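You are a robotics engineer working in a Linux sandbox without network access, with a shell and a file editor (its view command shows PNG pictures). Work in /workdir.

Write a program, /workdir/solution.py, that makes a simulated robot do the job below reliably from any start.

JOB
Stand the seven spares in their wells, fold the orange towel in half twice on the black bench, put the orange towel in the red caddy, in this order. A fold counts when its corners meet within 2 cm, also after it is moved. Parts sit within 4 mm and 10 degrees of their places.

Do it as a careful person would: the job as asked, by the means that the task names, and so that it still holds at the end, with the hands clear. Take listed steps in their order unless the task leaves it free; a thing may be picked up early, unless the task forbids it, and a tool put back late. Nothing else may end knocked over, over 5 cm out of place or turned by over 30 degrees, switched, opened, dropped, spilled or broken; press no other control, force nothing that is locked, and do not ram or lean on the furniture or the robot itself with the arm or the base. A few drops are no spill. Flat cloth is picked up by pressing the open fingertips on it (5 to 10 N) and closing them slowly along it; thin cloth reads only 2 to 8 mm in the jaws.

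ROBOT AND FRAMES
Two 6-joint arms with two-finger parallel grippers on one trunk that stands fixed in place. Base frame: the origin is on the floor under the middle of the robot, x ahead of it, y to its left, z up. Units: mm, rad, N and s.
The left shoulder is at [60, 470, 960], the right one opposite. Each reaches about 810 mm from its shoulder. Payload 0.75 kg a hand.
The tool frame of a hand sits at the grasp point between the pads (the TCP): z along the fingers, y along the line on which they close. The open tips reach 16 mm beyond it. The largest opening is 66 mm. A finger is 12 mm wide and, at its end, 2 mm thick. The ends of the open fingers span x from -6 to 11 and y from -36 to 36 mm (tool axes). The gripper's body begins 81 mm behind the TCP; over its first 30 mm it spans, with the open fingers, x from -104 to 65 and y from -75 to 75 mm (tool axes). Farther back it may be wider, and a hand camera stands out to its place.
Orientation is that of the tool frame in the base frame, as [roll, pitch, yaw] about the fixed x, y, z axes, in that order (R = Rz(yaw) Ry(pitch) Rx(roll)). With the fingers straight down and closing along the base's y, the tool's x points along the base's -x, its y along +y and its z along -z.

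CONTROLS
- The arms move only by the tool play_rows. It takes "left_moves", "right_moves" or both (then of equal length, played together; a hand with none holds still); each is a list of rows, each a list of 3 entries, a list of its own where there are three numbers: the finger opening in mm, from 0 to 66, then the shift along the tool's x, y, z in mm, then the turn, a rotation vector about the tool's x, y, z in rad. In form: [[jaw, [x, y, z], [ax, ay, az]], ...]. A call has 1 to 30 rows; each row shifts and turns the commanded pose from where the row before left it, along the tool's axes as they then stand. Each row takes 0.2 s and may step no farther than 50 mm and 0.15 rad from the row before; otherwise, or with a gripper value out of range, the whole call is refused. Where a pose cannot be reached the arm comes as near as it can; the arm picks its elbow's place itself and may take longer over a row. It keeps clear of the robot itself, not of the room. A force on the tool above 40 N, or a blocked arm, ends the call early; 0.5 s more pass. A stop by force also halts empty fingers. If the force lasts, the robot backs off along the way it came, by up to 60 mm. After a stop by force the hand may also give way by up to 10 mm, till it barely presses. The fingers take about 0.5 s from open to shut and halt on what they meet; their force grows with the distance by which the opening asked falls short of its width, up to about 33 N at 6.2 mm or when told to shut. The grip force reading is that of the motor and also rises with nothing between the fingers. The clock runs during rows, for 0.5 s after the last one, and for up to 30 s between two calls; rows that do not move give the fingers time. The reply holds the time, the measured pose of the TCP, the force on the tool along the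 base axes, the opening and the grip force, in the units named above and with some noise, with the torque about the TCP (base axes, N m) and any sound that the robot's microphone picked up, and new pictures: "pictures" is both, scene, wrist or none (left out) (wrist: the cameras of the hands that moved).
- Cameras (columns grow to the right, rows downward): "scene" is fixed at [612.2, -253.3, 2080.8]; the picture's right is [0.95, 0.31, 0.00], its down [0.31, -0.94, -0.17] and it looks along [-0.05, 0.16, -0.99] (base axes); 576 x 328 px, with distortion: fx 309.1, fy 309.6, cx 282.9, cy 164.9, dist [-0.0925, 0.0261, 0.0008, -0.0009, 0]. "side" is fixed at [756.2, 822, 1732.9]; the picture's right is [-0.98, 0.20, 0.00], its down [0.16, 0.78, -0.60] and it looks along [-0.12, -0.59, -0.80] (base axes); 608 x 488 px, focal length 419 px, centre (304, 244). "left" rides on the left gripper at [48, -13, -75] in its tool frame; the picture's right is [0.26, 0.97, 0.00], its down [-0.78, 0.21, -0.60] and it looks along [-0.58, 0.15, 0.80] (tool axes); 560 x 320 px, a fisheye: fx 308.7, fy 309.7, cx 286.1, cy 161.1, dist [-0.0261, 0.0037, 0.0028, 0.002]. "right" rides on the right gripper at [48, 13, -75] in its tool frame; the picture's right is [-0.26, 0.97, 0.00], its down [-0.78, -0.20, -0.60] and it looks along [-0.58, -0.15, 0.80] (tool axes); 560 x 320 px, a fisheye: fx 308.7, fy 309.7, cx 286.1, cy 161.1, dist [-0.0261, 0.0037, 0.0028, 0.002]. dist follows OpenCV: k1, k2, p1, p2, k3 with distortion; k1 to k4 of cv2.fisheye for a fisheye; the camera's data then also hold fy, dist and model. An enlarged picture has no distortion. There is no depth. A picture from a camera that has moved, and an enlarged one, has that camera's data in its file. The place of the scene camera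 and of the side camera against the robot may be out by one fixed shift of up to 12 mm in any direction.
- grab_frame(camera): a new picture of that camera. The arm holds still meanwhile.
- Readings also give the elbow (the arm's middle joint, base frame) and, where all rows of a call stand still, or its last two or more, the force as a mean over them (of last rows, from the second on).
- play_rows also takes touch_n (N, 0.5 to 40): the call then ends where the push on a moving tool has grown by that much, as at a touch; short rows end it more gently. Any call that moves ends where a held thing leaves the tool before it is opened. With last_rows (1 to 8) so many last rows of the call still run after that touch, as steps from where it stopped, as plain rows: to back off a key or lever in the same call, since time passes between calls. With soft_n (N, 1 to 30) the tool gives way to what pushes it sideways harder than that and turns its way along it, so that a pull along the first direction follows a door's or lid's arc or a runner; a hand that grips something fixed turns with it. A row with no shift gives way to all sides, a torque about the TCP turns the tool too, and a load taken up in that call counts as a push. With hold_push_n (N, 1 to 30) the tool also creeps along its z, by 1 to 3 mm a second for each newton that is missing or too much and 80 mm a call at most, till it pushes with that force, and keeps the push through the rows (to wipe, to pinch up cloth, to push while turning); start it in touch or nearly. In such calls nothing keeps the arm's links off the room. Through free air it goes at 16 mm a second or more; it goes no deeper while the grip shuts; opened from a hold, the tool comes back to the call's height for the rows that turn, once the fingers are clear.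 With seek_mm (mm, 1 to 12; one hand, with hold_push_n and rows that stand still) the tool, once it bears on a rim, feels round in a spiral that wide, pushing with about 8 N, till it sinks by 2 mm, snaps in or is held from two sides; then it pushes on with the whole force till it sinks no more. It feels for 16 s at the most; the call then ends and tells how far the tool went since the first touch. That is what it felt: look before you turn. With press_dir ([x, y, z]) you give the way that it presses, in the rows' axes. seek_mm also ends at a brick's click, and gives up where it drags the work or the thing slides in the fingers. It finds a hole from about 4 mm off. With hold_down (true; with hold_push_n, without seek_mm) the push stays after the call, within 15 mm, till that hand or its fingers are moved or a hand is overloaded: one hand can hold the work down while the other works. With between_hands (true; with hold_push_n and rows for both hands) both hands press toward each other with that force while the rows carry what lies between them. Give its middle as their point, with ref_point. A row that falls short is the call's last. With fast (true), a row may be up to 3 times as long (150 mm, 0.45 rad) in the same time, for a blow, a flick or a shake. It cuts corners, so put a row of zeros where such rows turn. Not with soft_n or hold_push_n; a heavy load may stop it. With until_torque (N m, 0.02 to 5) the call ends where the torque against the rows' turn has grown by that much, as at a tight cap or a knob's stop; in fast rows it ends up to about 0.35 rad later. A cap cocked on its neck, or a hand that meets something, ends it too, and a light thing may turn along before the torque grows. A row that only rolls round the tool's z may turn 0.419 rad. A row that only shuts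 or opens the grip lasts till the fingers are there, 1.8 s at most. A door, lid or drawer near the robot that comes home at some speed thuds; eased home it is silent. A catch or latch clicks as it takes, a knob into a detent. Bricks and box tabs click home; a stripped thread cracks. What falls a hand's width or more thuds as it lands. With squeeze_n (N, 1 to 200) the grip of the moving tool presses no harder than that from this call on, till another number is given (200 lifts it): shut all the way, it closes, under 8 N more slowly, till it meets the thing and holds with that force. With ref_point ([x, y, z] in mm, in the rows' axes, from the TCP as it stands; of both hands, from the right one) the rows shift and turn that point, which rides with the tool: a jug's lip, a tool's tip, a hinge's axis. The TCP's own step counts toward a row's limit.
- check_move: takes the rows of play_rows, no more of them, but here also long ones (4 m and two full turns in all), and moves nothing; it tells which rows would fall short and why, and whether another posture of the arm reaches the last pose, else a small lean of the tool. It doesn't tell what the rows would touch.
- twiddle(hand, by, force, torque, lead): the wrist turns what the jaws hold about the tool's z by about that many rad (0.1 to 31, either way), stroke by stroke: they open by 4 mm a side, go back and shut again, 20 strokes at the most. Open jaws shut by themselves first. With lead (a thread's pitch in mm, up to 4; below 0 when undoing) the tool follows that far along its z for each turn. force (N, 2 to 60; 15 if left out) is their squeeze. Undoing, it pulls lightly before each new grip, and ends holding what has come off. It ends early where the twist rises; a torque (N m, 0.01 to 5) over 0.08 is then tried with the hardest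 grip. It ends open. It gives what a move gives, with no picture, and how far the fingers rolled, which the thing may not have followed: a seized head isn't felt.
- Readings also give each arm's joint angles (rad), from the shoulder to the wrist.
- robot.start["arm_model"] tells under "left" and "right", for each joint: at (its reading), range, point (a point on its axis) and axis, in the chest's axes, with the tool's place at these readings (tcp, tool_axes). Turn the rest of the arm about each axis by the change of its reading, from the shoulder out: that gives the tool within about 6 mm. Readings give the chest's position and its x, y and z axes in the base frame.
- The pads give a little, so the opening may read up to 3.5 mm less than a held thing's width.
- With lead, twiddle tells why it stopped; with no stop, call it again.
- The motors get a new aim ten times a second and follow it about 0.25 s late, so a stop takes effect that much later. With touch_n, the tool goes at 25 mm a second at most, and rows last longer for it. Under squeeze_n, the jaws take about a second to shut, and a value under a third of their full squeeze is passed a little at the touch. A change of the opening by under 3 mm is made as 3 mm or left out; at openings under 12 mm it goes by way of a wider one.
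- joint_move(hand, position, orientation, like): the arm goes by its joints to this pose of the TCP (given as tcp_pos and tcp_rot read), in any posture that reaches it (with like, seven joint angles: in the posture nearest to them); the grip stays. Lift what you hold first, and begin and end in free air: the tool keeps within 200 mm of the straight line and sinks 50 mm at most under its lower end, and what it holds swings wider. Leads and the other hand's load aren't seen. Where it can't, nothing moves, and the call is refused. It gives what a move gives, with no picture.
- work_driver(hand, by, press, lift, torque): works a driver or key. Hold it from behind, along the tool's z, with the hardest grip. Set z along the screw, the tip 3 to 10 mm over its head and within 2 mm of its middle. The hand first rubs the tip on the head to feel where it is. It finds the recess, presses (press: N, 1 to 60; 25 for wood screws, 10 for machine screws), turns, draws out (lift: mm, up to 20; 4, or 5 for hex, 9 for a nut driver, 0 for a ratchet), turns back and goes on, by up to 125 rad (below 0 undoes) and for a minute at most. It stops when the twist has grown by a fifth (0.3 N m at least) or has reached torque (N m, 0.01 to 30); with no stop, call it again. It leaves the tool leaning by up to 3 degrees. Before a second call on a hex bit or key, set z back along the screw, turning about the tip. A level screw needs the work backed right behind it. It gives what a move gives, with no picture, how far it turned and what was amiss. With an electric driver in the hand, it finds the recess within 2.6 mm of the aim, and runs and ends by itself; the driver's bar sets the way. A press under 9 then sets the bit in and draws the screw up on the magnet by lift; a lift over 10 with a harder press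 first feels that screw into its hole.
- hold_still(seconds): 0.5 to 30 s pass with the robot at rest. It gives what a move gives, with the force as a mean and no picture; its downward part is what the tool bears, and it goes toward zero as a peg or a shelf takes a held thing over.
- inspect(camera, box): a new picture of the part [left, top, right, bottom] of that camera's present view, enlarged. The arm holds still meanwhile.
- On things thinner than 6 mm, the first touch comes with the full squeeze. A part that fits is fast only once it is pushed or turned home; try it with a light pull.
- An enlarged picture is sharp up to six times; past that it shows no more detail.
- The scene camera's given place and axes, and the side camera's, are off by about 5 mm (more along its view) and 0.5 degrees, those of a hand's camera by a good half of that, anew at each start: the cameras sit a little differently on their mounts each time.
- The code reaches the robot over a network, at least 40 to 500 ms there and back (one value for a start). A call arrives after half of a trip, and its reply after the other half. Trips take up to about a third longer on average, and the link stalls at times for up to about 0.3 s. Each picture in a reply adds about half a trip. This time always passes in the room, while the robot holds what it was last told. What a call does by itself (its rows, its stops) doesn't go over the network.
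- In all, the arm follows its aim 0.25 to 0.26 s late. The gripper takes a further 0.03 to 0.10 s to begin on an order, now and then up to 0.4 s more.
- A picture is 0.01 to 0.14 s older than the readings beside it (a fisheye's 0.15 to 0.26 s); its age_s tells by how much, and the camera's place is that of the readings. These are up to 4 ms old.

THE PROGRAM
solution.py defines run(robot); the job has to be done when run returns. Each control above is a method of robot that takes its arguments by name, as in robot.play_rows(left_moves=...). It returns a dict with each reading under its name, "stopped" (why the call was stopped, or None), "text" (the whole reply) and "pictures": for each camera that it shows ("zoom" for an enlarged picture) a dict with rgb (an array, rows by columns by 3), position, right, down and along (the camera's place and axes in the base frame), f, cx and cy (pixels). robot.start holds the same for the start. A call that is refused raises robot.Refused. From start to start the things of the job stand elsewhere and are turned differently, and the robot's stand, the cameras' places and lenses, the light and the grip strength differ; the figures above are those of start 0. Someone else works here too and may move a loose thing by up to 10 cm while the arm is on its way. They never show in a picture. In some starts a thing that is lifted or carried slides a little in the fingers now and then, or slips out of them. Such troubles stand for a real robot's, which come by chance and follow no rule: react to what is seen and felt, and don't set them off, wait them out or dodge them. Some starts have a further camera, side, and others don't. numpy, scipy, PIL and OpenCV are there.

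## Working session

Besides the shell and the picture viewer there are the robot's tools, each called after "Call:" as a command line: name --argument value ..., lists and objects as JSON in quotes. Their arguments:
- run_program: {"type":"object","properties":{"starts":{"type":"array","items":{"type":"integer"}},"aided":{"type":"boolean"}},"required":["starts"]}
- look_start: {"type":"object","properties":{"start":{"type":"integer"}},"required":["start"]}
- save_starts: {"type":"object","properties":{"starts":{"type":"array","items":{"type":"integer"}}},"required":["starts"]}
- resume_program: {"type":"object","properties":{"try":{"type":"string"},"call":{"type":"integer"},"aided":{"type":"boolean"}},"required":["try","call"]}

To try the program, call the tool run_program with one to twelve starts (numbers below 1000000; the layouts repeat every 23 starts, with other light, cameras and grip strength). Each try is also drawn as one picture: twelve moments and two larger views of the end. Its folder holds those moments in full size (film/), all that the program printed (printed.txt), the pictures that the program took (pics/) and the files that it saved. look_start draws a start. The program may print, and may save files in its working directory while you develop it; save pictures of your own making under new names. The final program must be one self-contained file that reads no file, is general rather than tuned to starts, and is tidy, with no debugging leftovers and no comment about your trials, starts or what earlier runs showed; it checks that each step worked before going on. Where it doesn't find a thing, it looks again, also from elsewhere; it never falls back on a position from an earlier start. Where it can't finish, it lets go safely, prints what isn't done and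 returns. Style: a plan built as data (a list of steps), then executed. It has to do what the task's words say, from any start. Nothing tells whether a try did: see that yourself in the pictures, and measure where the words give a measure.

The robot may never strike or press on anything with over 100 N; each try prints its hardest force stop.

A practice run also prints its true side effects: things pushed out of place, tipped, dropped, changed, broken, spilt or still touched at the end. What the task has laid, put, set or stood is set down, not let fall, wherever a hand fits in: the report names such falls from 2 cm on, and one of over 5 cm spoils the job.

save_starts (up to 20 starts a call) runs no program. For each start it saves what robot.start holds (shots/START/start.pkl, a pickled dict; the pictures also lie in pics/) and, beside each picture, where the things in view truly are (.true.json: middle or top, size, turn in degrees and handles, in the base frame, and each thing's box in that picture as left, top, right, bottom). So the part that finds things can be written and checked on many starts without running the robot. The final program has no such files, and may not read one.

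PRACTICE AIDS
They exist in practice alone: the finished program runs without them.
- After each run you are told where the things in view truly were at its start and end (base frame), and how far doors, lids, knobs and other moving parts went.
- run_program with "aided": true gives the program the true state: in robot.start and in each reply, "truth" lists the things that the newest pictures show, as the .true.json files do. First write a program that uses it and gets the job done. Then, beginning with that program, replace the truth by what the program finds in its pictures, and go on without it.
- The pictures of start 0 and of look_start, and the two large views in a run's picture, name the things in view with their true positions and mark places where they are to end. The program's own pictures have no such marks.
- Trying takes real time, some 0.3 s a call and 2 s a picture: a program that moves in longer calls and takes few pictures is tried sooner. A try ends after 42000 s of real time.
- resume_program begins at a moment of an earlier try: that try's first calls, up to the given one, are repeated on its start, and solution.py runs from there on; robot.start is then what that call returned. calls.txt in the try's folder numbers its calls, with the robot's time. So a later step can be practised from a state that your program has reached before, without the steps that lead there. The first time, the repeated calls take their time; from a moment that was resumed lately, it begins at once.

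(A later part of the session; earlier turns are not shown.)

View /workdir/view/a.png

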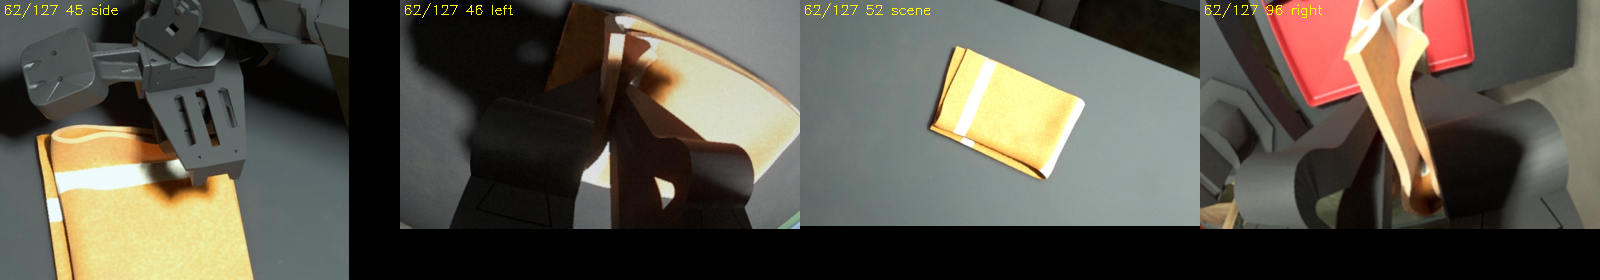

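```bash
cd /workdir && wc -l src/*.py && cat src/88_cloth_handling.py src/90_towel.py src/95_plan.py
```

```text
    15 src/00_head.py
   169 src/10_geometry.py
   147 src/20_edges.py
   103 src/30_caddy.py
   148 src/35_spares.py
   136 src/37_spotting.py
   171 src/38_cloth.py
    43 src/40_fingers.py
    62 src/50_kinematics.py
   127 src/60_survey.py
   312 src/70_rig.py
   148 src/80_scene.py
   138 src/82_stock.py
   128 src/84_hops.py
   311 src/86_handling.py
   155 src/88_cloth_handling.py
   170 src/90_towel.py
    43 src/95_plan.py
  2526 total
# ---------------------------------------------------------------- handling cloth

TIP = FINGER_SECTIONS[0, 0]
LEAST_CLOTH = 1.2  # the opening under which the jaws hold no cloth
PINCH_JAW, PINCH_PUSH = 50.0, 9.0
SCOOP_ROLL, CLAMP_ROLL = 0.95, 0.8
HANG = 0.1
GRIP_DEPTH, GRIP_INSET = 30.0, 38.0  # how far from a folded towel's end and from its open side the fingertips clamp it


def tips_at(point, facing, roll=0.0, pitch=0.0, aside=0.0):
    """The tool pose with the fingertips at a point, swung to the left of facing by roll and along it by pitch."""
    R = turn(facing * roll) @ hand_axes(heading(facing), facing * pitch)
    return Pose(point - R @ [0, aside, TIP] + UP * 5 * abs(math.sin(pitch)), R)


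def first_in_reach(arm, routes):
    """The first of these lists of poses that the arm takes with ease, or else the easiest."""
    routes = list(routes)
    eases = [min(arm.ease(*route), 0.05) for route in routes]
    note("reach", arm.name, int(np.argmax(eases)), max(eases)) if max(eases) < 0.05 else None
    if max(eases) < -0.05:
        raise Mishap(f"the towel is out of the {arm.name} arm's reach")
    return routes[int(np.argmax(eases))]


def rolled(arm, point, facing, roll):
    """The pose with the fingertips at a point that comes as near to this roll as the arm allows."""
    return first_in_reach(arm, ([tips_at(point, facing, roll + change)] for change in sorted(np.arange(-1, 1, 0.04), key=abs)))[0]


def end_borders(corners, inward):
    """The two sides at an end of the towel and that end itself, each as a line with the cloth to its left."""
    (near, far), across = corners, unit(corners[1] - corners[0])
    lines = (near + 100 * inward, near + 8 * inward), (far + 8 * inward, far + 100 * inward), (near + 8 * across, far - 8 * across)
    return [line[::int(np.sign(np.cross(across, inward)[2]))] for line in lines]


def find_end(view, corners, inward, thickness, reach):
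    """An end of the towel in a picture: its near and its far corner, given about where they are."""
    edges = [cloth_side(view, *line, thickness, reach) for line in end_borders(corners, inward)]
    if None in edges:
        raise Mishap("the towel isn't where it was seen")
    found = np.array([crossing(edge, edges[2]) for edge in edges[:2]])
    tag(what="end", corners=found)
    note("end", view.source[0], found[:, :2].ravel(), (found - corners)[:, :2].ravel())
    return found


def end_viewpoint(work, arm, corners, inward):
    """The pose from which the hand's camera sees an end of the towel best: unhidden, from close by and not from one side."""
    lens, middle, things, boxes = work.rig.lens(arm), corners.mean(axis=0), obstacles(work), hand_boxes(arm.jaw)
    lens.hidden = finger_shade(lens, arm.mount, arm.jaw, 6)
    border = np.array([np.linspace(*line, 8) for line in end_borders(corners, inward)])

    def merit(pose):
        lens.pose = pose * arm.mount
        away = lens.pose.p - middle
        if arm.ease(pose) < -0.05 or abs(arm.polar(pose)[5]) > 2.2 or clearance(work, arm, pose, boxes, things) < 24:
            return -np.inf
        gaps = np.arccos(np.max(unit(border - lens.pose.p) @ unit(things - lens.pose.p).T, axis=2)) * length(away)
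        seen = np.mean(in_sight(lens, lens.pixels(border), 20) & (gaps > 7), axis=1)
        return (min(arm.ease(pose), 0.05) * 10 + 2 * min(seen.min(), 0.75) + 0.3 * seen.mean() - length(away) / 800
                - 0.5 * abs(np.cross(inward, away)[2]) / away[2] + work.dither(0.04))

    return max((aimed(arm, middle + height * UP - back * way, middle + ahead * way)
                for way in map(level, heading(inward) + np.arange(20) * math.pi / 10)
                for height in (240, 300) for back in range(20, 300, 50) for ahead in (0, 60, 120)), key=merit)


def sight_end(work, arm, corners, inward, thickness):
    """Looks with the hand's camera where exactly an end of the towel is."""
    rig, arm.jaw = work.rig, OPEN
    rig.park(*[other for other in rig.arms if other is not arm])
    rig.swing(arm, end_viewpoint(work, arm, corners, inward), rest=2)
    return find_end(rig.look(arm), corners, inward, thickness, 16)


def pinch(work, goals):
    """Presses the open fingertips on the flat cloth at these poses and closes them slowly along it, till each hand holds it."""
    rig, arms = work.rig, list(goals)
    rig.follow({arm: arm.swing_to(arm.raised(goals[arm], 150)) for arm in arms})
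    for jaw in (PINCH_JAW, PINCH_JAW + 8, OPEN):
        for arm in arms:
            arm.jaw = jaw
        rig.lines({arm: [goals[arm].shifted(UP * 18)] for arm in arms}, rest=2)
        rig.settle({arm: goals[arm].shifted(UP * 18) for arm in arms}, 1.5, 2)
        rig.lines({arm: [arm.goal.shifted(-UP * 16)] for arm in arms}, 40.0, touching=True)
        rig.play({arm: [None] * 8 for arm in arms}, hold_push_n=PINCH_PUSH, squeeze_n=200)
        note("pressed", [(goals[arm].inverse() * arm.pose).p for arm in arms])
        jaws = [*np.arange(jaw, 0, -4), 0, 0, 0]
        rig.play({arm: [None] * len(jaws) for arm in arms}, jaws, hold_push_n=PINCH_PUSH)
        rig.grip(arms, 0.0)
        note("pinched", [((goals[arm].inverse() * arm.pose).p, arm.width) for arm in arms])
        rig.lines({arm: [goals[arm].shifted(UP * 20)] for arm in arms}, 50.0)
        arms = [arm for arm in arms if arm.width < LEAST_CLOTH]
        if not arms:
            break
    check_cloth(*goals)


def check_cloth(*arms):
    for arm in arms:
        if arm.width < LEAST_CLOTH:
            raise Mishap(f"the {arm.name} hand has no hold of the towel")
        arm.least_width = LEAST_CLOTH


def scoop(work, arm, near, far, inward):
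    """Slips a finger under the rounded fold at an end of the towel, slides it along that end and clamps all layers.

    Returns the way from the near corner to the fingertips.
    """
    rig, facing, arm.jaw = work.rig, work.towel.across, OPEN
    side, grip = np.sign(np.cross(facing, inward)[2]), near + GRIP_INSET * unit(far - near)
    stops = [far - 7 * facing + depth * inward + height * UP for depth, height in ((-15, 150), (-15, 14), (-15, 3), (18, 0))]
    high, low, down, entered, under, clamp = first_in_reach(arm, (
        [tips_at(stop, facing, side * SCOOP_ROLL, pitch, -side * (OPEN / 2 + 1)) for stop in (*stops, grip + (GRIP_DEPTH - 4) * inward)]
        + [tips_at(grip + GRIP_DEPTH * inward + 12 * UP, facing, side * CLAMP_ROLL, pitch, -side * 3)]
        for pitch in sorted(np.arange(-0.48, 0.5, 0.04), key=abs)))
    rig.swing(arm, high)
    rig.line(arm, low)
    rig.line(arm, arm.goal.nudged(down.minus(arm.pose)), 40.0, touching=True)
    rig.press(arm, 2, 6)
    note("scoop down", arm.pose.p - down.p)
    rig.line(arm, arm.goal.shifted(at_height(entered.p - arm.pose.p, 0)), 50.0, touching=True, **arm.bearing_down(2))
    note("entered", arm.pose.p - entered.p)
    rig.lines({arm: [under.shifted(UP * 3 - 14 * facing - 12 * inward), under.shifted(UP * 3)]}, 60.0, touching=True)
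    note("scoop in", arm.pose.p - under.p)
    border = cloth_side(rig.look(arm), *(near + 34 * inward, near + 6 * inward)[::int(side)], 2 * CLOTH, 14)
    dragged = min((border[1] - near) @ facing, 3) if border else 0
    note("dragged", dragged)
    start, parts = arm.goal, np.minimum(np.arange(1, 11) / 8, 1)
    rig.play({arm: [arm.command(start.toward(clamp, min(1.1 * part, 1))) for part in parts]}, list(OPEN * (1 - parts)),
             squeeze_n=200)
    note("clamped", arm.pose.p - clamp.p, arm.width)
    peek(work, arm)
    check_cloth(arm)
    return at_height(arm.pose(TIP * UP) - near - dragged * facing, 0)


def nudge_end(work, arm, edge, inward, depth):
    """Pushes the towel's edge in by this much with the flat side of the shut fingers."""
    rig, arm.jaw = work.rig, 0.0
    high, low, pushed = first_in_reach(arm, (
        [tips_at(edge + ahead * inward + height * UP, inward, 0, pitch) for ahead, height in ((-20, 130), (-20, 5), (depth, 5))]
        for pitch in np.arange(0.1, 0.8, 0.04)))
    rig.swing(arm, high)
    rig.line(arm, low, 80.0)
    rig.line(arm, arm.goal.nudged(pushed.minus(arm.pose)), 25.0, rest=2, touching=True)
    note("squared", depth, arm.pose.p - pushed.p)
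    peek(work, arm)
    rig.lines({arm: [low, high]})


# ---------------------------------------------------------------- folding and stowing the towel

OPEN_TOWEL, HALF_TOWEL, QUARTER_TOWEL = (400.0, 248.0), (395.0, 124.0), (200.0, 132.0)
PINCH_FROM_END = 27.0
FOLD_SKEW = {"left": 0.5, "right": -3.0}  # draws in the layer that takes the shorter way round the second fold


def lies_as(towel, size):
    """Whether the towel's outline is a neat rectangle of about this length and width."""
    return abs(towel.length - size[0]) < 22 and np.all(np.abs(towel.widths - size[1]) < 18) and towel.misfit < 1500


def folding_place(work):
    """Where on the bench the middle of the first fold is to lie: between the arms and clear of the caddy."""
    top, between = work.top, np.mean([arm.link.shoulder for arm in work.arms], axis=0)
    place = at_height(between + 400 * top.across, work.bench)
    place += top.across * max((top.corners[0] - place) @ top.across + 180, 0)
    return place + top.along * max(between[1] + 10 - place[1], np.max((caddy_corners(work.caddy) - place) @ top.along) + 245)


def cloth_middle(work, middle):
    """Where to pinch for equal halves: toward wrinkles that hide cloth, and away from those that a finger would catch."""
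    across, offsets = work.towel.across, np.arange(-100.0, 101, 10)
    wrinkles = work.roughness(middle + np.outer(offsets, across)) ** 3
    shift = wrinkles @ (offsets - 55 * np.sign(offsets)) / wrinkles.sum() / 7
    note("wrinkle shift", shift)
    return middle + across * (np.clip(shift, -3, 3) + work.dither(1.0))


def fold_along(work):
    """Lifts the towel by its middle line, so that its halves hang together, and lays it down again."""
    rig, (left, right), across, along = work.rig, work.arms, work.top.across, work.top.along
    find_towel(work)
    towel = work.towel
    if lies_as(towel, HALF_TOWEL):
        return
    if not lies_as(towel, OPEN_TOWEL):
        raise Unfinished("the towel doesn't lie flat")
    signs, holds, routes = {left: -1, right: 1}, {}, {}
    for arm, corners in ((left, towel.corners[[3, 2]]), (right, towel.corners[:2])):
        inward = signs[arm] * towel.along
        middle = sight_end(work, arm, corners, inward, CLOTH).mean(axis=0) + PINCH_FROM_END * inward
        holds[arm] = cloth_middle(work, middle) + FOLD_SKEW[arm.name] * towel.across
    for arm, sign in signs.items():
        hold, inward = holds[arm], sign * towel.along
        end = folding_place(work) - sign * along * (length(holds[left] - holds[right]) / 2 + 5)
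        routes[arm] = first_in_reach(arm, (
            [tips_at(hold + CLOTH * UP, inward, 0, pitch), tips_at(hold + 170 * UP - 3 * inward, inward, 0, pitch)]
            + [tips_at(end + ahead * across + height * UP, sign * along, sign * roll * part, pitch) for ahead, height, part in
               ((-175, 155, 0), (-90, 70, 0.5), (-22, 14, 1), (0, 8, 1), (25, 25, 1), (25, 150, 0))]
            for pitch in np.arange(0, 1, 0.05) for roll in np.arange(0.6, -0.01, -0.1)))
    pinch(work, {arm: route[0] for arm, route in routes.items()})
    rig.lines({arm: route[1:2] for arm, route in routes.items()})
    note("up", left.width, right.width)
    rig.lines({arm: route[2:3] for arm, route in routes.items()})
    rig.lines({arm: route[3:6] for arm, route in routes.items()}, touching=True)
    rig.grip([left, right], 20.0)
    rig.lines({arm: route[6:] for arm, route in routes.items()})
    find_towel(work)
    if not lies_as(work.towel, HALF_TOWEL):
        raise Mishap("the towel's long edges don't meet")


def fold_across(work):
    """Takes the halved towel by its left end, draws it straight and lays that end on the other."""
    rig, arm, view = work.rig, work.arms[0], find_towel(work)
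    towel, along, across = work.towel, work.towel.along, work.towel.across
    if lies_as(towel, QUARTER_TOWEL):
        return
    if not lies_as(towel, HALF_TOWEL):
        raise Unfinished("the towel doesn't lie in half")
    work.hem = np.ptp(border_and_stripe(view, towel.corners[3], -along, across, 2 * CLOTH))
    near, far = sight_end(work, arm, towel.corners[[3, 2]], -along, 2 * CLOTH)
    grip = scoop(work, arm, near, far, -along)
    depth, inset = -grip @ along, grip @ across + 2
    room = np.max((caddy_corners(work.caddy) - towel.corners[0]) @ along) + 210
    drag = along * max(room, 20 - towel.corners[0, 1], 30)
    rig.line(arm, tips_at(near + grip + drag + 22 * across + 20 * UP, across, -0.7), 90.0)
    corners = towel.corners[:2] + drag
    near, far = find_end(rig.zoom(np.vstack([corners, corners + 90 * along]), margin=50), corners, along, 2 * CLOTH, 40)
    work.lower_end, end = near, near + inset * across
    route = first_in_reach(arm, (
        [tips_at(end + back * along + height * UP, across, roll, pitch) for back, height, roll in
         ((290, 100, -0.3), (200, 175, 0.3), (110, 105, 0.3 + lean), (depth + 16, 42, lean), (depth - 4, 20, 0), (-25, 36, 0), (0, 140, 0))]
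        for pitch in np.arange(0, 0.6, 0.04) for lean in (0.6, 0.5, 0.4, 0.3, 0.2)))
    rig.lines({arm: route[:3]})
    rig.lines({arm: route[3:5]}, 60.0, touching=True)
    note("laid", depth, inset, arm.pose.p - route[4].p, arm.width)
    peek(work, arm, 100)
    rig.grip([arm], 36.0)
    rig.line(arm, route[5], 40.0)
    rig.line(arm, route[6])
    find_towel(work)
    if not lies_as(work.towel, QUARTER_TOWEL):
        raise Mishap("the towel's ends don't meet")


def in_caddy(work):
    """Whether all of the towel lies in the caddy's compartment."""
    corners = work.caddy.inverse()(work.towel.corners)[:, :2]
    return bool(np.all((corners > -CADDY_HALF - 4) & (corners < [CADDY_HALF[0] + 4, RACK_EDGE + 4])))


def open_corner(work):
    """The corner of the folded towel's outline at which its four corners meet, and the ways along and across from there."""
    towel = work.towel
    pointing = work.caddy.R @ [-1, 1, 0] if in_caddy(work) else -towel.along - towel.across
    corner = towel.corners[np.argmax(towel.corners @ pointing)] + UP * CADDY_FLOOR * in_caddy(work)
    return corner, *(axis * np.sign(axis @ (towel.middle - corner)) for axis in (towel.along, towel.across))


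def stagger(work):
    """Looks by how much layers stand out beyond others at the folded towel's open end."""
    view = find_towel(work)
    corner, inward, aside = open_corner(work)
    border, stripe = border_and_stripe(view, corner, inward, aside, 4 * CLOTH)
    lower = border if in_caddy(work) else (work.lower_end - corner) @ inward
    note("stagger", stripe - work.hem - border, lower - border)
    return max(stripe - work.hem, lower) - border


def square_corners(work):
    """Pushes layers that stand out at the folded towel's open end flush with the others."""
    excess = stagger(work)
    for enough in (9, 13):
        if excess > enough:
            corner, inward, aside = open_corner(work)
            arm, corners = rack_arm(work), np.array([corner, corner + aside * work.towel.widths.mean()])
            nudge_end(work, arm, sight_end(work, arm, corners, inward, 4 * CLOTH)[0] + 16 * aside, inward, min(excess, 13))
            excess = stagger(work)
    if excess > 18:
        raise Mishap("the towel's corners don't meet")


def stowing_route(work, arm):
    """Poses that bring the hanging towel over the caddy, lay it down toward the robot and draw the fingers off it."""
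    ahead, facing, end = work.caddy.R[:, 0], -work.caddy.R[:, 1], work.caddy([-75, 20 - GRIP_INSET, CADDY_FLOOR])
    return [rolled(arm, end + x * ahead + height * UP, facing, roll) for x, height, roll in (
        (110, 305, HANG), (190, 200, HANG), (205, 160, 0.2), (140, 90, 0.5), (50, 25, 0.6), (0, 14, 0.6), (-48, 30, 0.1), (-48, 130, 0))]


def stow_towel(work):
    """Takes the folded towel by its open end, carries it over the spares and lays it in the caddy the same way up."""
    rig, arm = work.rig, rack_arm(work)
    check_caddy(work)
    find_towel(work)
    towel, along, across = work.towel, work.towel.along, work.towel.across
    if not lies_as(towel, QUARTER_TOWEL):
        raise Unfinished("the towel isn't folded")
    if in_caddy(work):
        return
    route = stowing_route(work, arm)
    near, far = sight_end(work, arm, towel.corners[:2], along, 4 * CLOTH)
    grip = near + scoop(work, arm, near, far, along)
    rig.lines({arm: [rolled(arm, grip + ahead * along + height * UP, across, roll) for ahead, height, roll in
                     ((10, 30, 0.7), (80, 150, HANG), (80, 215, HANG))]}, 70.0)
    rig.follow({arm: arm.swing_to(rolled(arm, grip - 40 * along + 310 * UP, across, HANG), route[0])}, 110.0)
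    peek(work, arm, 200)
    rig.lines({arm: route[1:4]}, 70.0)
    rig.lines({arm: route[4:6]}, 70.0, touching=True)
    peek(work, arm, 170)
    rig.grip([arm], 44.0)
    peek(work, arm, 170)
    rig.line(arm, route[6], 50.0)
    rig.line(arm, route[7])
    find_towel(work)
    if not (in_caddy(work) and lies_as(work.towel, QUARTER_TOWEL)):
        raise Mishap("the towel doesn't lie folded in the caddy")


# ---------------------------------------------------------------- the plan

TRIES = 10
Step = collections.namedtuple("Step", "what action arguments", defaults=[()])

PLAN = [
    Step("find the red caddy", find_caddy),
    Step("find the bench and the towel", find_bench),
    Step("calibrate the arms by the caddy", calibrate_arms),
    *[Step(f"stand the {name} in its well", seat_spare, (name,)) for name in SPARES],
    Step("check that all spares stand in their wells", check_seats),
    Step("fold the towel in half along its length", fold_along),
    Step("fold the towel in half across", fold_across),
    Step("square the towel's corners", square_corners),
    Step("put the towel in the caddy", stow_towel),
    Step("square the towel's corners in the caddy", square_corners),
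]


def carry_out(work, step):
    """Does a step; after a mishap, frees the hands and tries it again."""
    for work.attempt in range(TRIES):
        try:
            if work.attempt:
                free_hands(work)
            return step.action(work, *step.arguments)
        except (Mishap, work.rig.robot.Refused) as mishap:
            note("MISHAP", step.what, mishap)
            print(f"While trying to {step.what}: {mishap}")
    raise Unfinished(f"it went wrong {TRIES} times")


def run(robot):
    work = Workplace(robot)
    for index, step in enumerate(PLAN):
        try:
            carry_out(work, step)
        except Unfinished as reason:
            print(f"Stopped: {reason}. Not done: {'; '.join(step.what for step in PLAN[index:])}.")
            return
    print("The job is done.")
```

```bash
cd /workdir && cat g.sh m.sh f.sh mk.sh && cat dev/y1.py && ./g.sh 1 "true in|clamped|towel \["
```

```text
#!/bin/bash
# towel notes of the last N runs
for d in $(ls -d /workdir/runs/* | tail -${1:-1}); do echo "== ${d##*/}"; sed -n '/STEP fold the towel in half along/,$p' $d/notes.txt | grep -E "${2:-TRUE|stagger|dragged|MISHAP|UNFIN|reach|Error}" | cut -d' ' -f2- | uniq | cut -c1-120; done
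#!/bin/bash
# m.sh N pattern : notes of the last N runs
for d in $(ls -d /workdir/runs/* | tail -$1); do echo "== $(basename $d)"; sed 's/  */ /g' $d/notes.txt | grep -E "${2:-.}" | cut -c1-${3:-150}; done
#!/bin/bash
cd /workdir; for d in $(ls -d runs/* | tail -$1); do grep -E "${2:-VARI|end |pinched|TRUE|MISHAP}" $d/notes.txt | grep -v "0.97 gaps" | sed 's/  */ /g' | cut -c1-110; done; cd dev; python3 - $1 <<'EOG'
from lib import *
ims=[]
for d in sorted(glob.glob('/workdir/runs/*'))[-int(sys.argv[1]):]:
    o=[o for _,_,o in pickle.load(open(d+'/log.pkl','rb')) if o.get('what')=='show'][-1]; ims.append(cv2.resize(lview(o).rgb[...,::-1],(400,228),interpolation=cv2.INTER_AREA))
mont(ims,3,'/workdir/view/a.png')
EOG
#!/bin/bash
cd /workdir; cat src/*.py dev/x_base.py dev/$1 > solution.py; echo "$2" >> solution.py; python3 -m py_compile solution.py
import traceback
def run(robot):
    r=Rec(robot)
    try:
        first=0
        if globals().get("VARIANTS"): variant(*VARIANTS)
        if globals().get('RESUME'):
            run_,n,first=RESUME(robot) if callable(RESUME) else RESUME; w=restore(r,run_,n)
        else: w=Workplace(r)
        for step in PLAN[first:globals().get('UPTO',99)]:
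            t=time.time(); c=time.process_time(); note('STEP',step.what)
            try: carry_out(w,step)
            except Unfinished as e: note('UNFINISHED',e); print('UNFINISHED',step.what,e); break
            rough=w.roughness; w.roughness=None; checkpoint(w,'%.0fs'%(time.time()-t)); w.roughness=rough
    except Exception: note(traceback.format_exc()); print(traceback.format_exc()[-600:])
    finally: save()
== 062_start127
towel [ 257.2 -197.9  513.3 -210.1  526.9  194.   289.1  205. ] 404.11 [256.3 238. ] 0.00
towel [ 313.6 -180.9  448.4 -191.1  482.6  209.4  354.7  220.3] 402.65 [135.2 128.3] 8.00
towel [ 313.6 -181.   448.4 -191.1  482.6  209.5  354.7  220.3] 402.72 [135.1 128.4] 8.00
clamped [-3.2  4.3 -4.8] 4.70
true in tool ((36 -260 282) (35 -254 284) (35 9 -4) (39 -4 -12)) 4.70
true in tool ((38 -28 32) (36 -29 38) (34 6 -8) (37 -8 -13)) 4.70
towel [316.6   1.5 452.6   2.8 483.5 185.  350.  212.8] 199.39 [134.  136.3] 0.00
towel [316.6   1.6 452.6   2.6 483.6 184.9 350.  212.9] 199.43 [134.1 136.3] 0.00
true in tool ((-12 16 13) (-10 14 18) (-15 16 -13) (-7 16 9)) 0.00
towel [316.1   4.8 452.2   1.1 483.6 185.2 350.3 212.8] 198.76 [134.8 136. ] 8.00
true in tool ((-12 15 12) (-10 12 18) (-13 16 -7) (-5 15 14)) 0.00
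towel [316.    5.3 452.2   0.8 483.7 185.  350.4 212.8] 198.63 [135.  136.1] 16.00
towel [316.1   5.4 452.2   0.5 483.6 185.1 350.4 212.7] 198.67 [135.1 136. ] 20.00
clamped [-1.6  1.4 -1.1] 8.60
true in tool ((31 -12 3) (29 -16 8) (36 8 -9) (36 -4 -21)) 8.60
true in tool ((29 -13 3) (25 -17 6) (27 12 -7) (32 -5 -21)) 8.20
true in tool ((30 -14 4) (27 -18 6) (27 12 -8) (33 -6 -22)) 8.60
true in tool ((29 -16 19) (26 -22 25) (30 -9 0) (30 -25 -7)) 44.10
towel [ 492.2 -502.   481.  -369.2  277.8 -390.5  304.3 -500.9] 195.82 [133.2 111.7] 3144.00
towel [ 492.3 -502.   480.9 -369.2  277.8 -390.5  304.3 -500.8] 195.81 [133.2 111.5] 3116.00
```

```bash
cd /workdir && ./g.sh 1 "TRUE|stagger|laid|squared|MISHAP|UNFIN"; ls runs | tail -3; cat dev/x_base.py; cat dev/sh3.py dev/show.py
```

```text
== 062_start127
TRUE ((258 -196 2) (511 -207 4) (526 191 2) (282 201 2)) 0.97 gaps (253 244 398 398 471 468)
TRUE ((322 -180 7) (323 -177 2) (366 217 2) (357 218 7)) 0.52 gaps (3 9 396 400 399 396)
laid 28.16 33.52 [5.  2.4 3.4] 4.70
TRUE ((323 25 7) (325 25 1) (321 22 19) (320 5 12)) 0.26 gaps (2 17 5 20 4 21)
stagger 15.50 21.35
squared 13 [-0.6 -2.  -3. ]
TRUE ((323 25 7) (325 24 2) (320 23 19) (319 9 7)) 0.26 gaps (2 14 5 16 4 16)
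stagger 13.00 18.21
squared 13 [-0.7 -3.5 -3. ]
TRUE ((322 26 7) (325 25 2) (320 23 19) (319 9 7)) 0.27 gaps (3 14 5 17 4 17)
stagger 12.50 17.78
TRUE ((322 26 7) (325 25 2) (320 23 19) (319 9 7)) 0.27 gaps (3 14 5 17 4 17)
TRUE ((305 -386 11) (302 -388 6) (297 -388 26) (285 -388 11)) 0.26 gaps (4 12 5 20 8 17)
MISHAP put the towel in the caddy the towel doesn't lie folded in the caddy
TRUE ((305 -386 11) (302 -388 6) (297 -388 26) (285 -388 11)) 0.26 gaps (4 12 5 20 8 17)
UNFINISHED the towel isn't folded
060_start50
061_start127
062_start127
import pickle, time, os
LOG=[]
class Rec:
    def __init__(s,robot):
        s.r=robot; s.start=robot.start; s.last=robot.start; s.Refused=robot.Refused
        LOG.append(('start',{},s.strip(robot.start)))
    def strip(s,d):
        o=dict(d); o['pictures']={c:{k:(cv2.imencode('.png',v[...,::-1])[1] if k=='rgb' else v) for k,v in p.items()} for c,p in (d.get('pictures') or {}).items()}
        return o
    def __getattr__(s,n):
        f=getattr(s.r,n)
        def g(**k):
            t=time.time(); d=f(**k); o=s.strip(d); o['wall']=time.time()-t; LOG.append((n,k,o))
            if 'left_tcp_pos' in d: s.last=d
            return d
        return g
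def save(): pickle.dump(LOG,open('log.pkl','wb'))
def tag(**k): LOG[-1][2].update(k)
def rpose(d,h): return Pose(d[h+'_tcp_pos'],Rotation.from_euler('xyz',d[h+'_tcp_rot']).as_matrix())
def xtool(yaw,tilt=0,side=0):
    return about_z(yaw)@turn([side,0,0])@turn([0,-tilt,0])@np.diag([-1.,1,-1])
def xrows(a,b,jaw,step=40,astep=0.12):
    w=turn_of(a.R.T@b.R)
    n=int(max(1,np.ceil(length(b.p-a.p)/step),np.ceil(length(w)/astep)))
    out=[];R=a.R
    for i in range(n):
        out.append([float(jaw),(R.T@(b.p-a.p)/n).tolist(),(w/n).tolist()]); R=R@turn(w/n)
    return out
class X:
    def __init__(s,r,h): s.r=r; s.h=h; s.c=rpose(r.last,h); s.jaw=66
    def go(s,T,still=2,step=40,**k):
        rows=xrows(s.c,T,s.jaw,step)+[[s.jaw,[0,0,0],[0,0,0]]]*still
        while len(rows)>30: s.r.play_rows(**{s.h+'_moves':rows[:30]}); rows=rows[30:]
        d=s.r.play_rows(**{s.h+'_moves':rows},**k); s.c=T; tag(cmd=(s.h,T.p,T.R)); return d
    def jm(s,T):
        d=s.r.joint_move(hand=s.h,position=T.p.tolist(),orientation=Rotation.from_matrix(T.R).as_euler('xyz').tolist()); s.c=T; tag(cmd=(s.h,T.p,T.R)); return d
def xzoom(r,cam,view,P,rad):
    px=view.pixels(np.array(P,float)); h=rad*view.focal[0]/length(np.array(P)-view.pose.p)
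    b=[px[0]-h,px[1]-h,px[0]+h,px[1]+h]
    b=[int(round(np.clip(v,0,m))) for v,m in zip(b,list(view.size)*2)]
    try: return r.inspect(camera=cam,box=b)
    except r.Refused as e: print('refused',b,e)
def truths(d): return {t['name']+('T' if 'top' in t else ''):t for t in d.get('truth',[])}
import warnings; warnings.filterwarnings("ignore",message="Gimbal")
def fmt(a):
    if isinstance(a,Pose): return fmt(a.p)+fmt(np.degrees(Rotation.from_matrix(a.R).as_euler('xyz')))
    if isinstance(a,(float,np.floating)): return '%.2f'%a
    if isinstance(a,np.ndarray): return np.array2string(a,precision=1,suppress_small=True,max_line_width=200).replace('\n','')
    if isinstance(a,(list,tuple)): return '('+' '.join(fmt(x) for x in a)+')'
    return str(a)
def note(*a):
    n=sum(1 for x in LOG if x[0] not in('start','check_move'))
    NOTES.append('[%d] '%n+' '.join(fmt(x) for x in a))
NOTES=[]
def save():
    pickle.dump(LOG,open('log.pkl','wb')); open('notes.txt','w').write('\n'.join(NOTES)+'\n')
TN={'grease pot':'grease pot','descaler bottle':'small descaler bottle','thermostat carton':'yellow thermostat carton','drain valve':'drain valve','anode rod':'anode rod','sealant stick':'sealant stick','lamp carton':'blue lamp carton'}
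def tspare(T,n):
    t=T[TN[n]]; return Pose(t['centre'][:2]+[t['foot_top_z'][0]],about_z(np.radians(t['yaw']+90)))
_wp=Rig.with_pose
def _wp2(self,view,arm):
    v=_wp(self,view,arm); tag(vpose=(v.pose.p,v.pose.R),arm=arm and arm.name,tool=arm and (arm.pose.p,arm.pose.R),width=arm and arm.width,bench=self.survey.bench if 'bench' in self.survey.blocks else None); return v
Rig.with_pose=_wp2
import types,io
class _P(pickle.Pickler):
    def persistent_id(s,o):
        if isinstance(o,Rec): return 'ROBOT'
        if isinstance(o,(type,types.FunctionType)) and globals().get(o.__name__) is o: return o.__name__
def ncalls(): return BASE[0]+sum(1 for x in LOG if x[0] not in('start','check_move'))
BASE=[0]
def checkpoint(w,label=''):
    n=ncalls()
    with open(f'ck{n}.pkl','wb') as f: _P(f).dump(w)
    note('CHECKPOINT',n,label)
def restore(r,run,n):
    class U(pickle.Unpickler):
        def persistent_load(s,i): return r if i=='ROBOT' else globals()[i]
    w=U(open(f'/workdir/runs/{run}/ck{n}.pkl','rb')).load(); BASE[0]=n
    for k,v in vars(Workplace(types.SimpleNamespace(start=start_of(run)))).items(): vars(w).setdefault(k,v)
    return w
def start_of(run):
    d=dict(pickle.load(open('/workdir/shots/0/start.pkl','rb'))); return d
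def note(*a): NOTES.append('[%d] '%ncalls()+' '.join(fmt(x) for x in a))
def show(w,p,rad=100):
    if globals().get('SHOW') and 'side' in w.rig.lenses: xzoom(w.rig.robot,'side',w.rig.lenses['side'],p,rad); tag(what='show')
_ft=find_towel
def find_towel(w):
    v=_ft(w); globals().get('SHOW')==2 and tag(what='show'); t=truths(LOG[-1][2]).get('orange towel')
    if t and (t['lies_open']<.94 or len(w.seated)==7):
        c=np.array(t['own_corners']); note('TRUE',(c-[0,0,w.bench]).astype(int).tolist(),t['lies_open'],'gaps',[round(length((c[i]-c[j])[:2])) for i,j in((0,1),(2,3),(1,2),(0,3),(0,2),(1,3))])
    return v
def peek(w,arm,rad=70):
    if globals().get('SHOW'):
        show(w,arm.pose(UP*16),rad); tr(w,arm); w.rig.look(arm); tag(what='show')
def tr(w,arm=None):
    t=truths(LOG[-1][2]).get('orange towel')
    if t and arm: note('true in tool',arm.pose.inverse()(t['own_corners']).round().astype(int).tolist(),arm.width)
    elif t:
        c=np.array(t['own_corners']); note('true',(c-[0,0,w.bench]).astype(int).tolist(),t['lies_open'],'gaps',[round(length((c[i]-c[j])[:2])) for i,j in((0,1),(2,3),(1,2),(0,3),(0,2),(1,3))])
def variant(*V):
    f='/workdir/dev/counter'; i=int(open(f).read()); open(f,'w').write(str(i+1)); globals().update(V[i%len(V)]); note('VARIANT',V[i%len(V)])
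def by_clock(table):
    """pick the run dir whose checkpoint matches the resumed state"""
    def f(robot):
        import glob
        for d in sorted(glob.glob('/workdir/runs/%s_*'%table[0])):
            for l in open(d+'/notes.txt').read().split('STEP ')[table[1]:table[1]+1]:
                m=re.search(r'CHECKPOINT (\d+)',l)
                if m and d.endswith('start%d'%table[2][int(open('/workdir/dev/counter').read())%len(table[2])]):
                    i=int(open('/workdir/dev/counter').read()); open('/workdir/dev/counter','w').write(str(i+1))
                    note('RESUMED',d,m[1]); return os.path.basename(d),int(m[1]),table[1]
    return f
"""sh3.py run:start:a:b ... [cams]  : 'show' pictures of several runs"""
from lib import *
ims=[];lab=[]
args=[a for a in sys.argv[1:] if ':' in a]; opt=[a for a in sys.argv[1:] if ':' not in a]
W=int(opt[1]) if opt[1:] else 400
for a in args:
    run,s,lo,hi=a.split(':'); L=load(run,s)
    for n,nm,k,o in numbered(L):
        if int(lo)<=n<=int(hi) and o['pictures'] and nm!='start' and (o.get('what')=='show' if not opt or opt[0]=='show' else k.get('camera') in opt[0]):
            im=dec(list(o['pictures'].values())[0])['rgb'][...,::-1]; f=min(W/im.shape[1],W*.7/im.shape[0]); ims.append(cv2.resize(im,None,fx=f,fy=f,interpolation=cv2.INTER_AREA)); lab.append(f"{run}/{s} {n} {k.get('camera')}")
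print(len(ims)); mont(ims[:30],1600//W,'/workdir/view/a.png',labels=lab)
from lib import *
run,s=sys.argv[1],sys.argv[2]; a=int(sys.argv[3]) if len(sys.argv)>3 else 0; b=int(sys.argv[4]) if len(sys.argv)>4 else 9999
mode=sys.argv[5] if len(sys.argv)>5 else 'show'
L=load(run,s); ims=[];lab=[]; n=-1
for nm,k,o in L:
    n+=nm!='check_move'
    if a<=n<=b and (mode!='show' or o.get('what')=='show'):
        for c,p in o['pictures'].items():
            cam=k.get('camera',c)
            if mode not in('show','all') and cam not in mode: continue
            im=dec(p)['rgb'][...,::-1]; f=min(400/im.shape[1],270/im.shape[0]); ims.append(cv2.resize(im,None,fx=f,fy=f,interpolation=cv2.INTER_AREA)); lab.append(f'{n} {cam}')
print(len(ims),'wall',sum(o.get('wall',0) for _,_,o in L))
mont(ims[:24],4,'/workdir/view/a.png',labels=lab)
```

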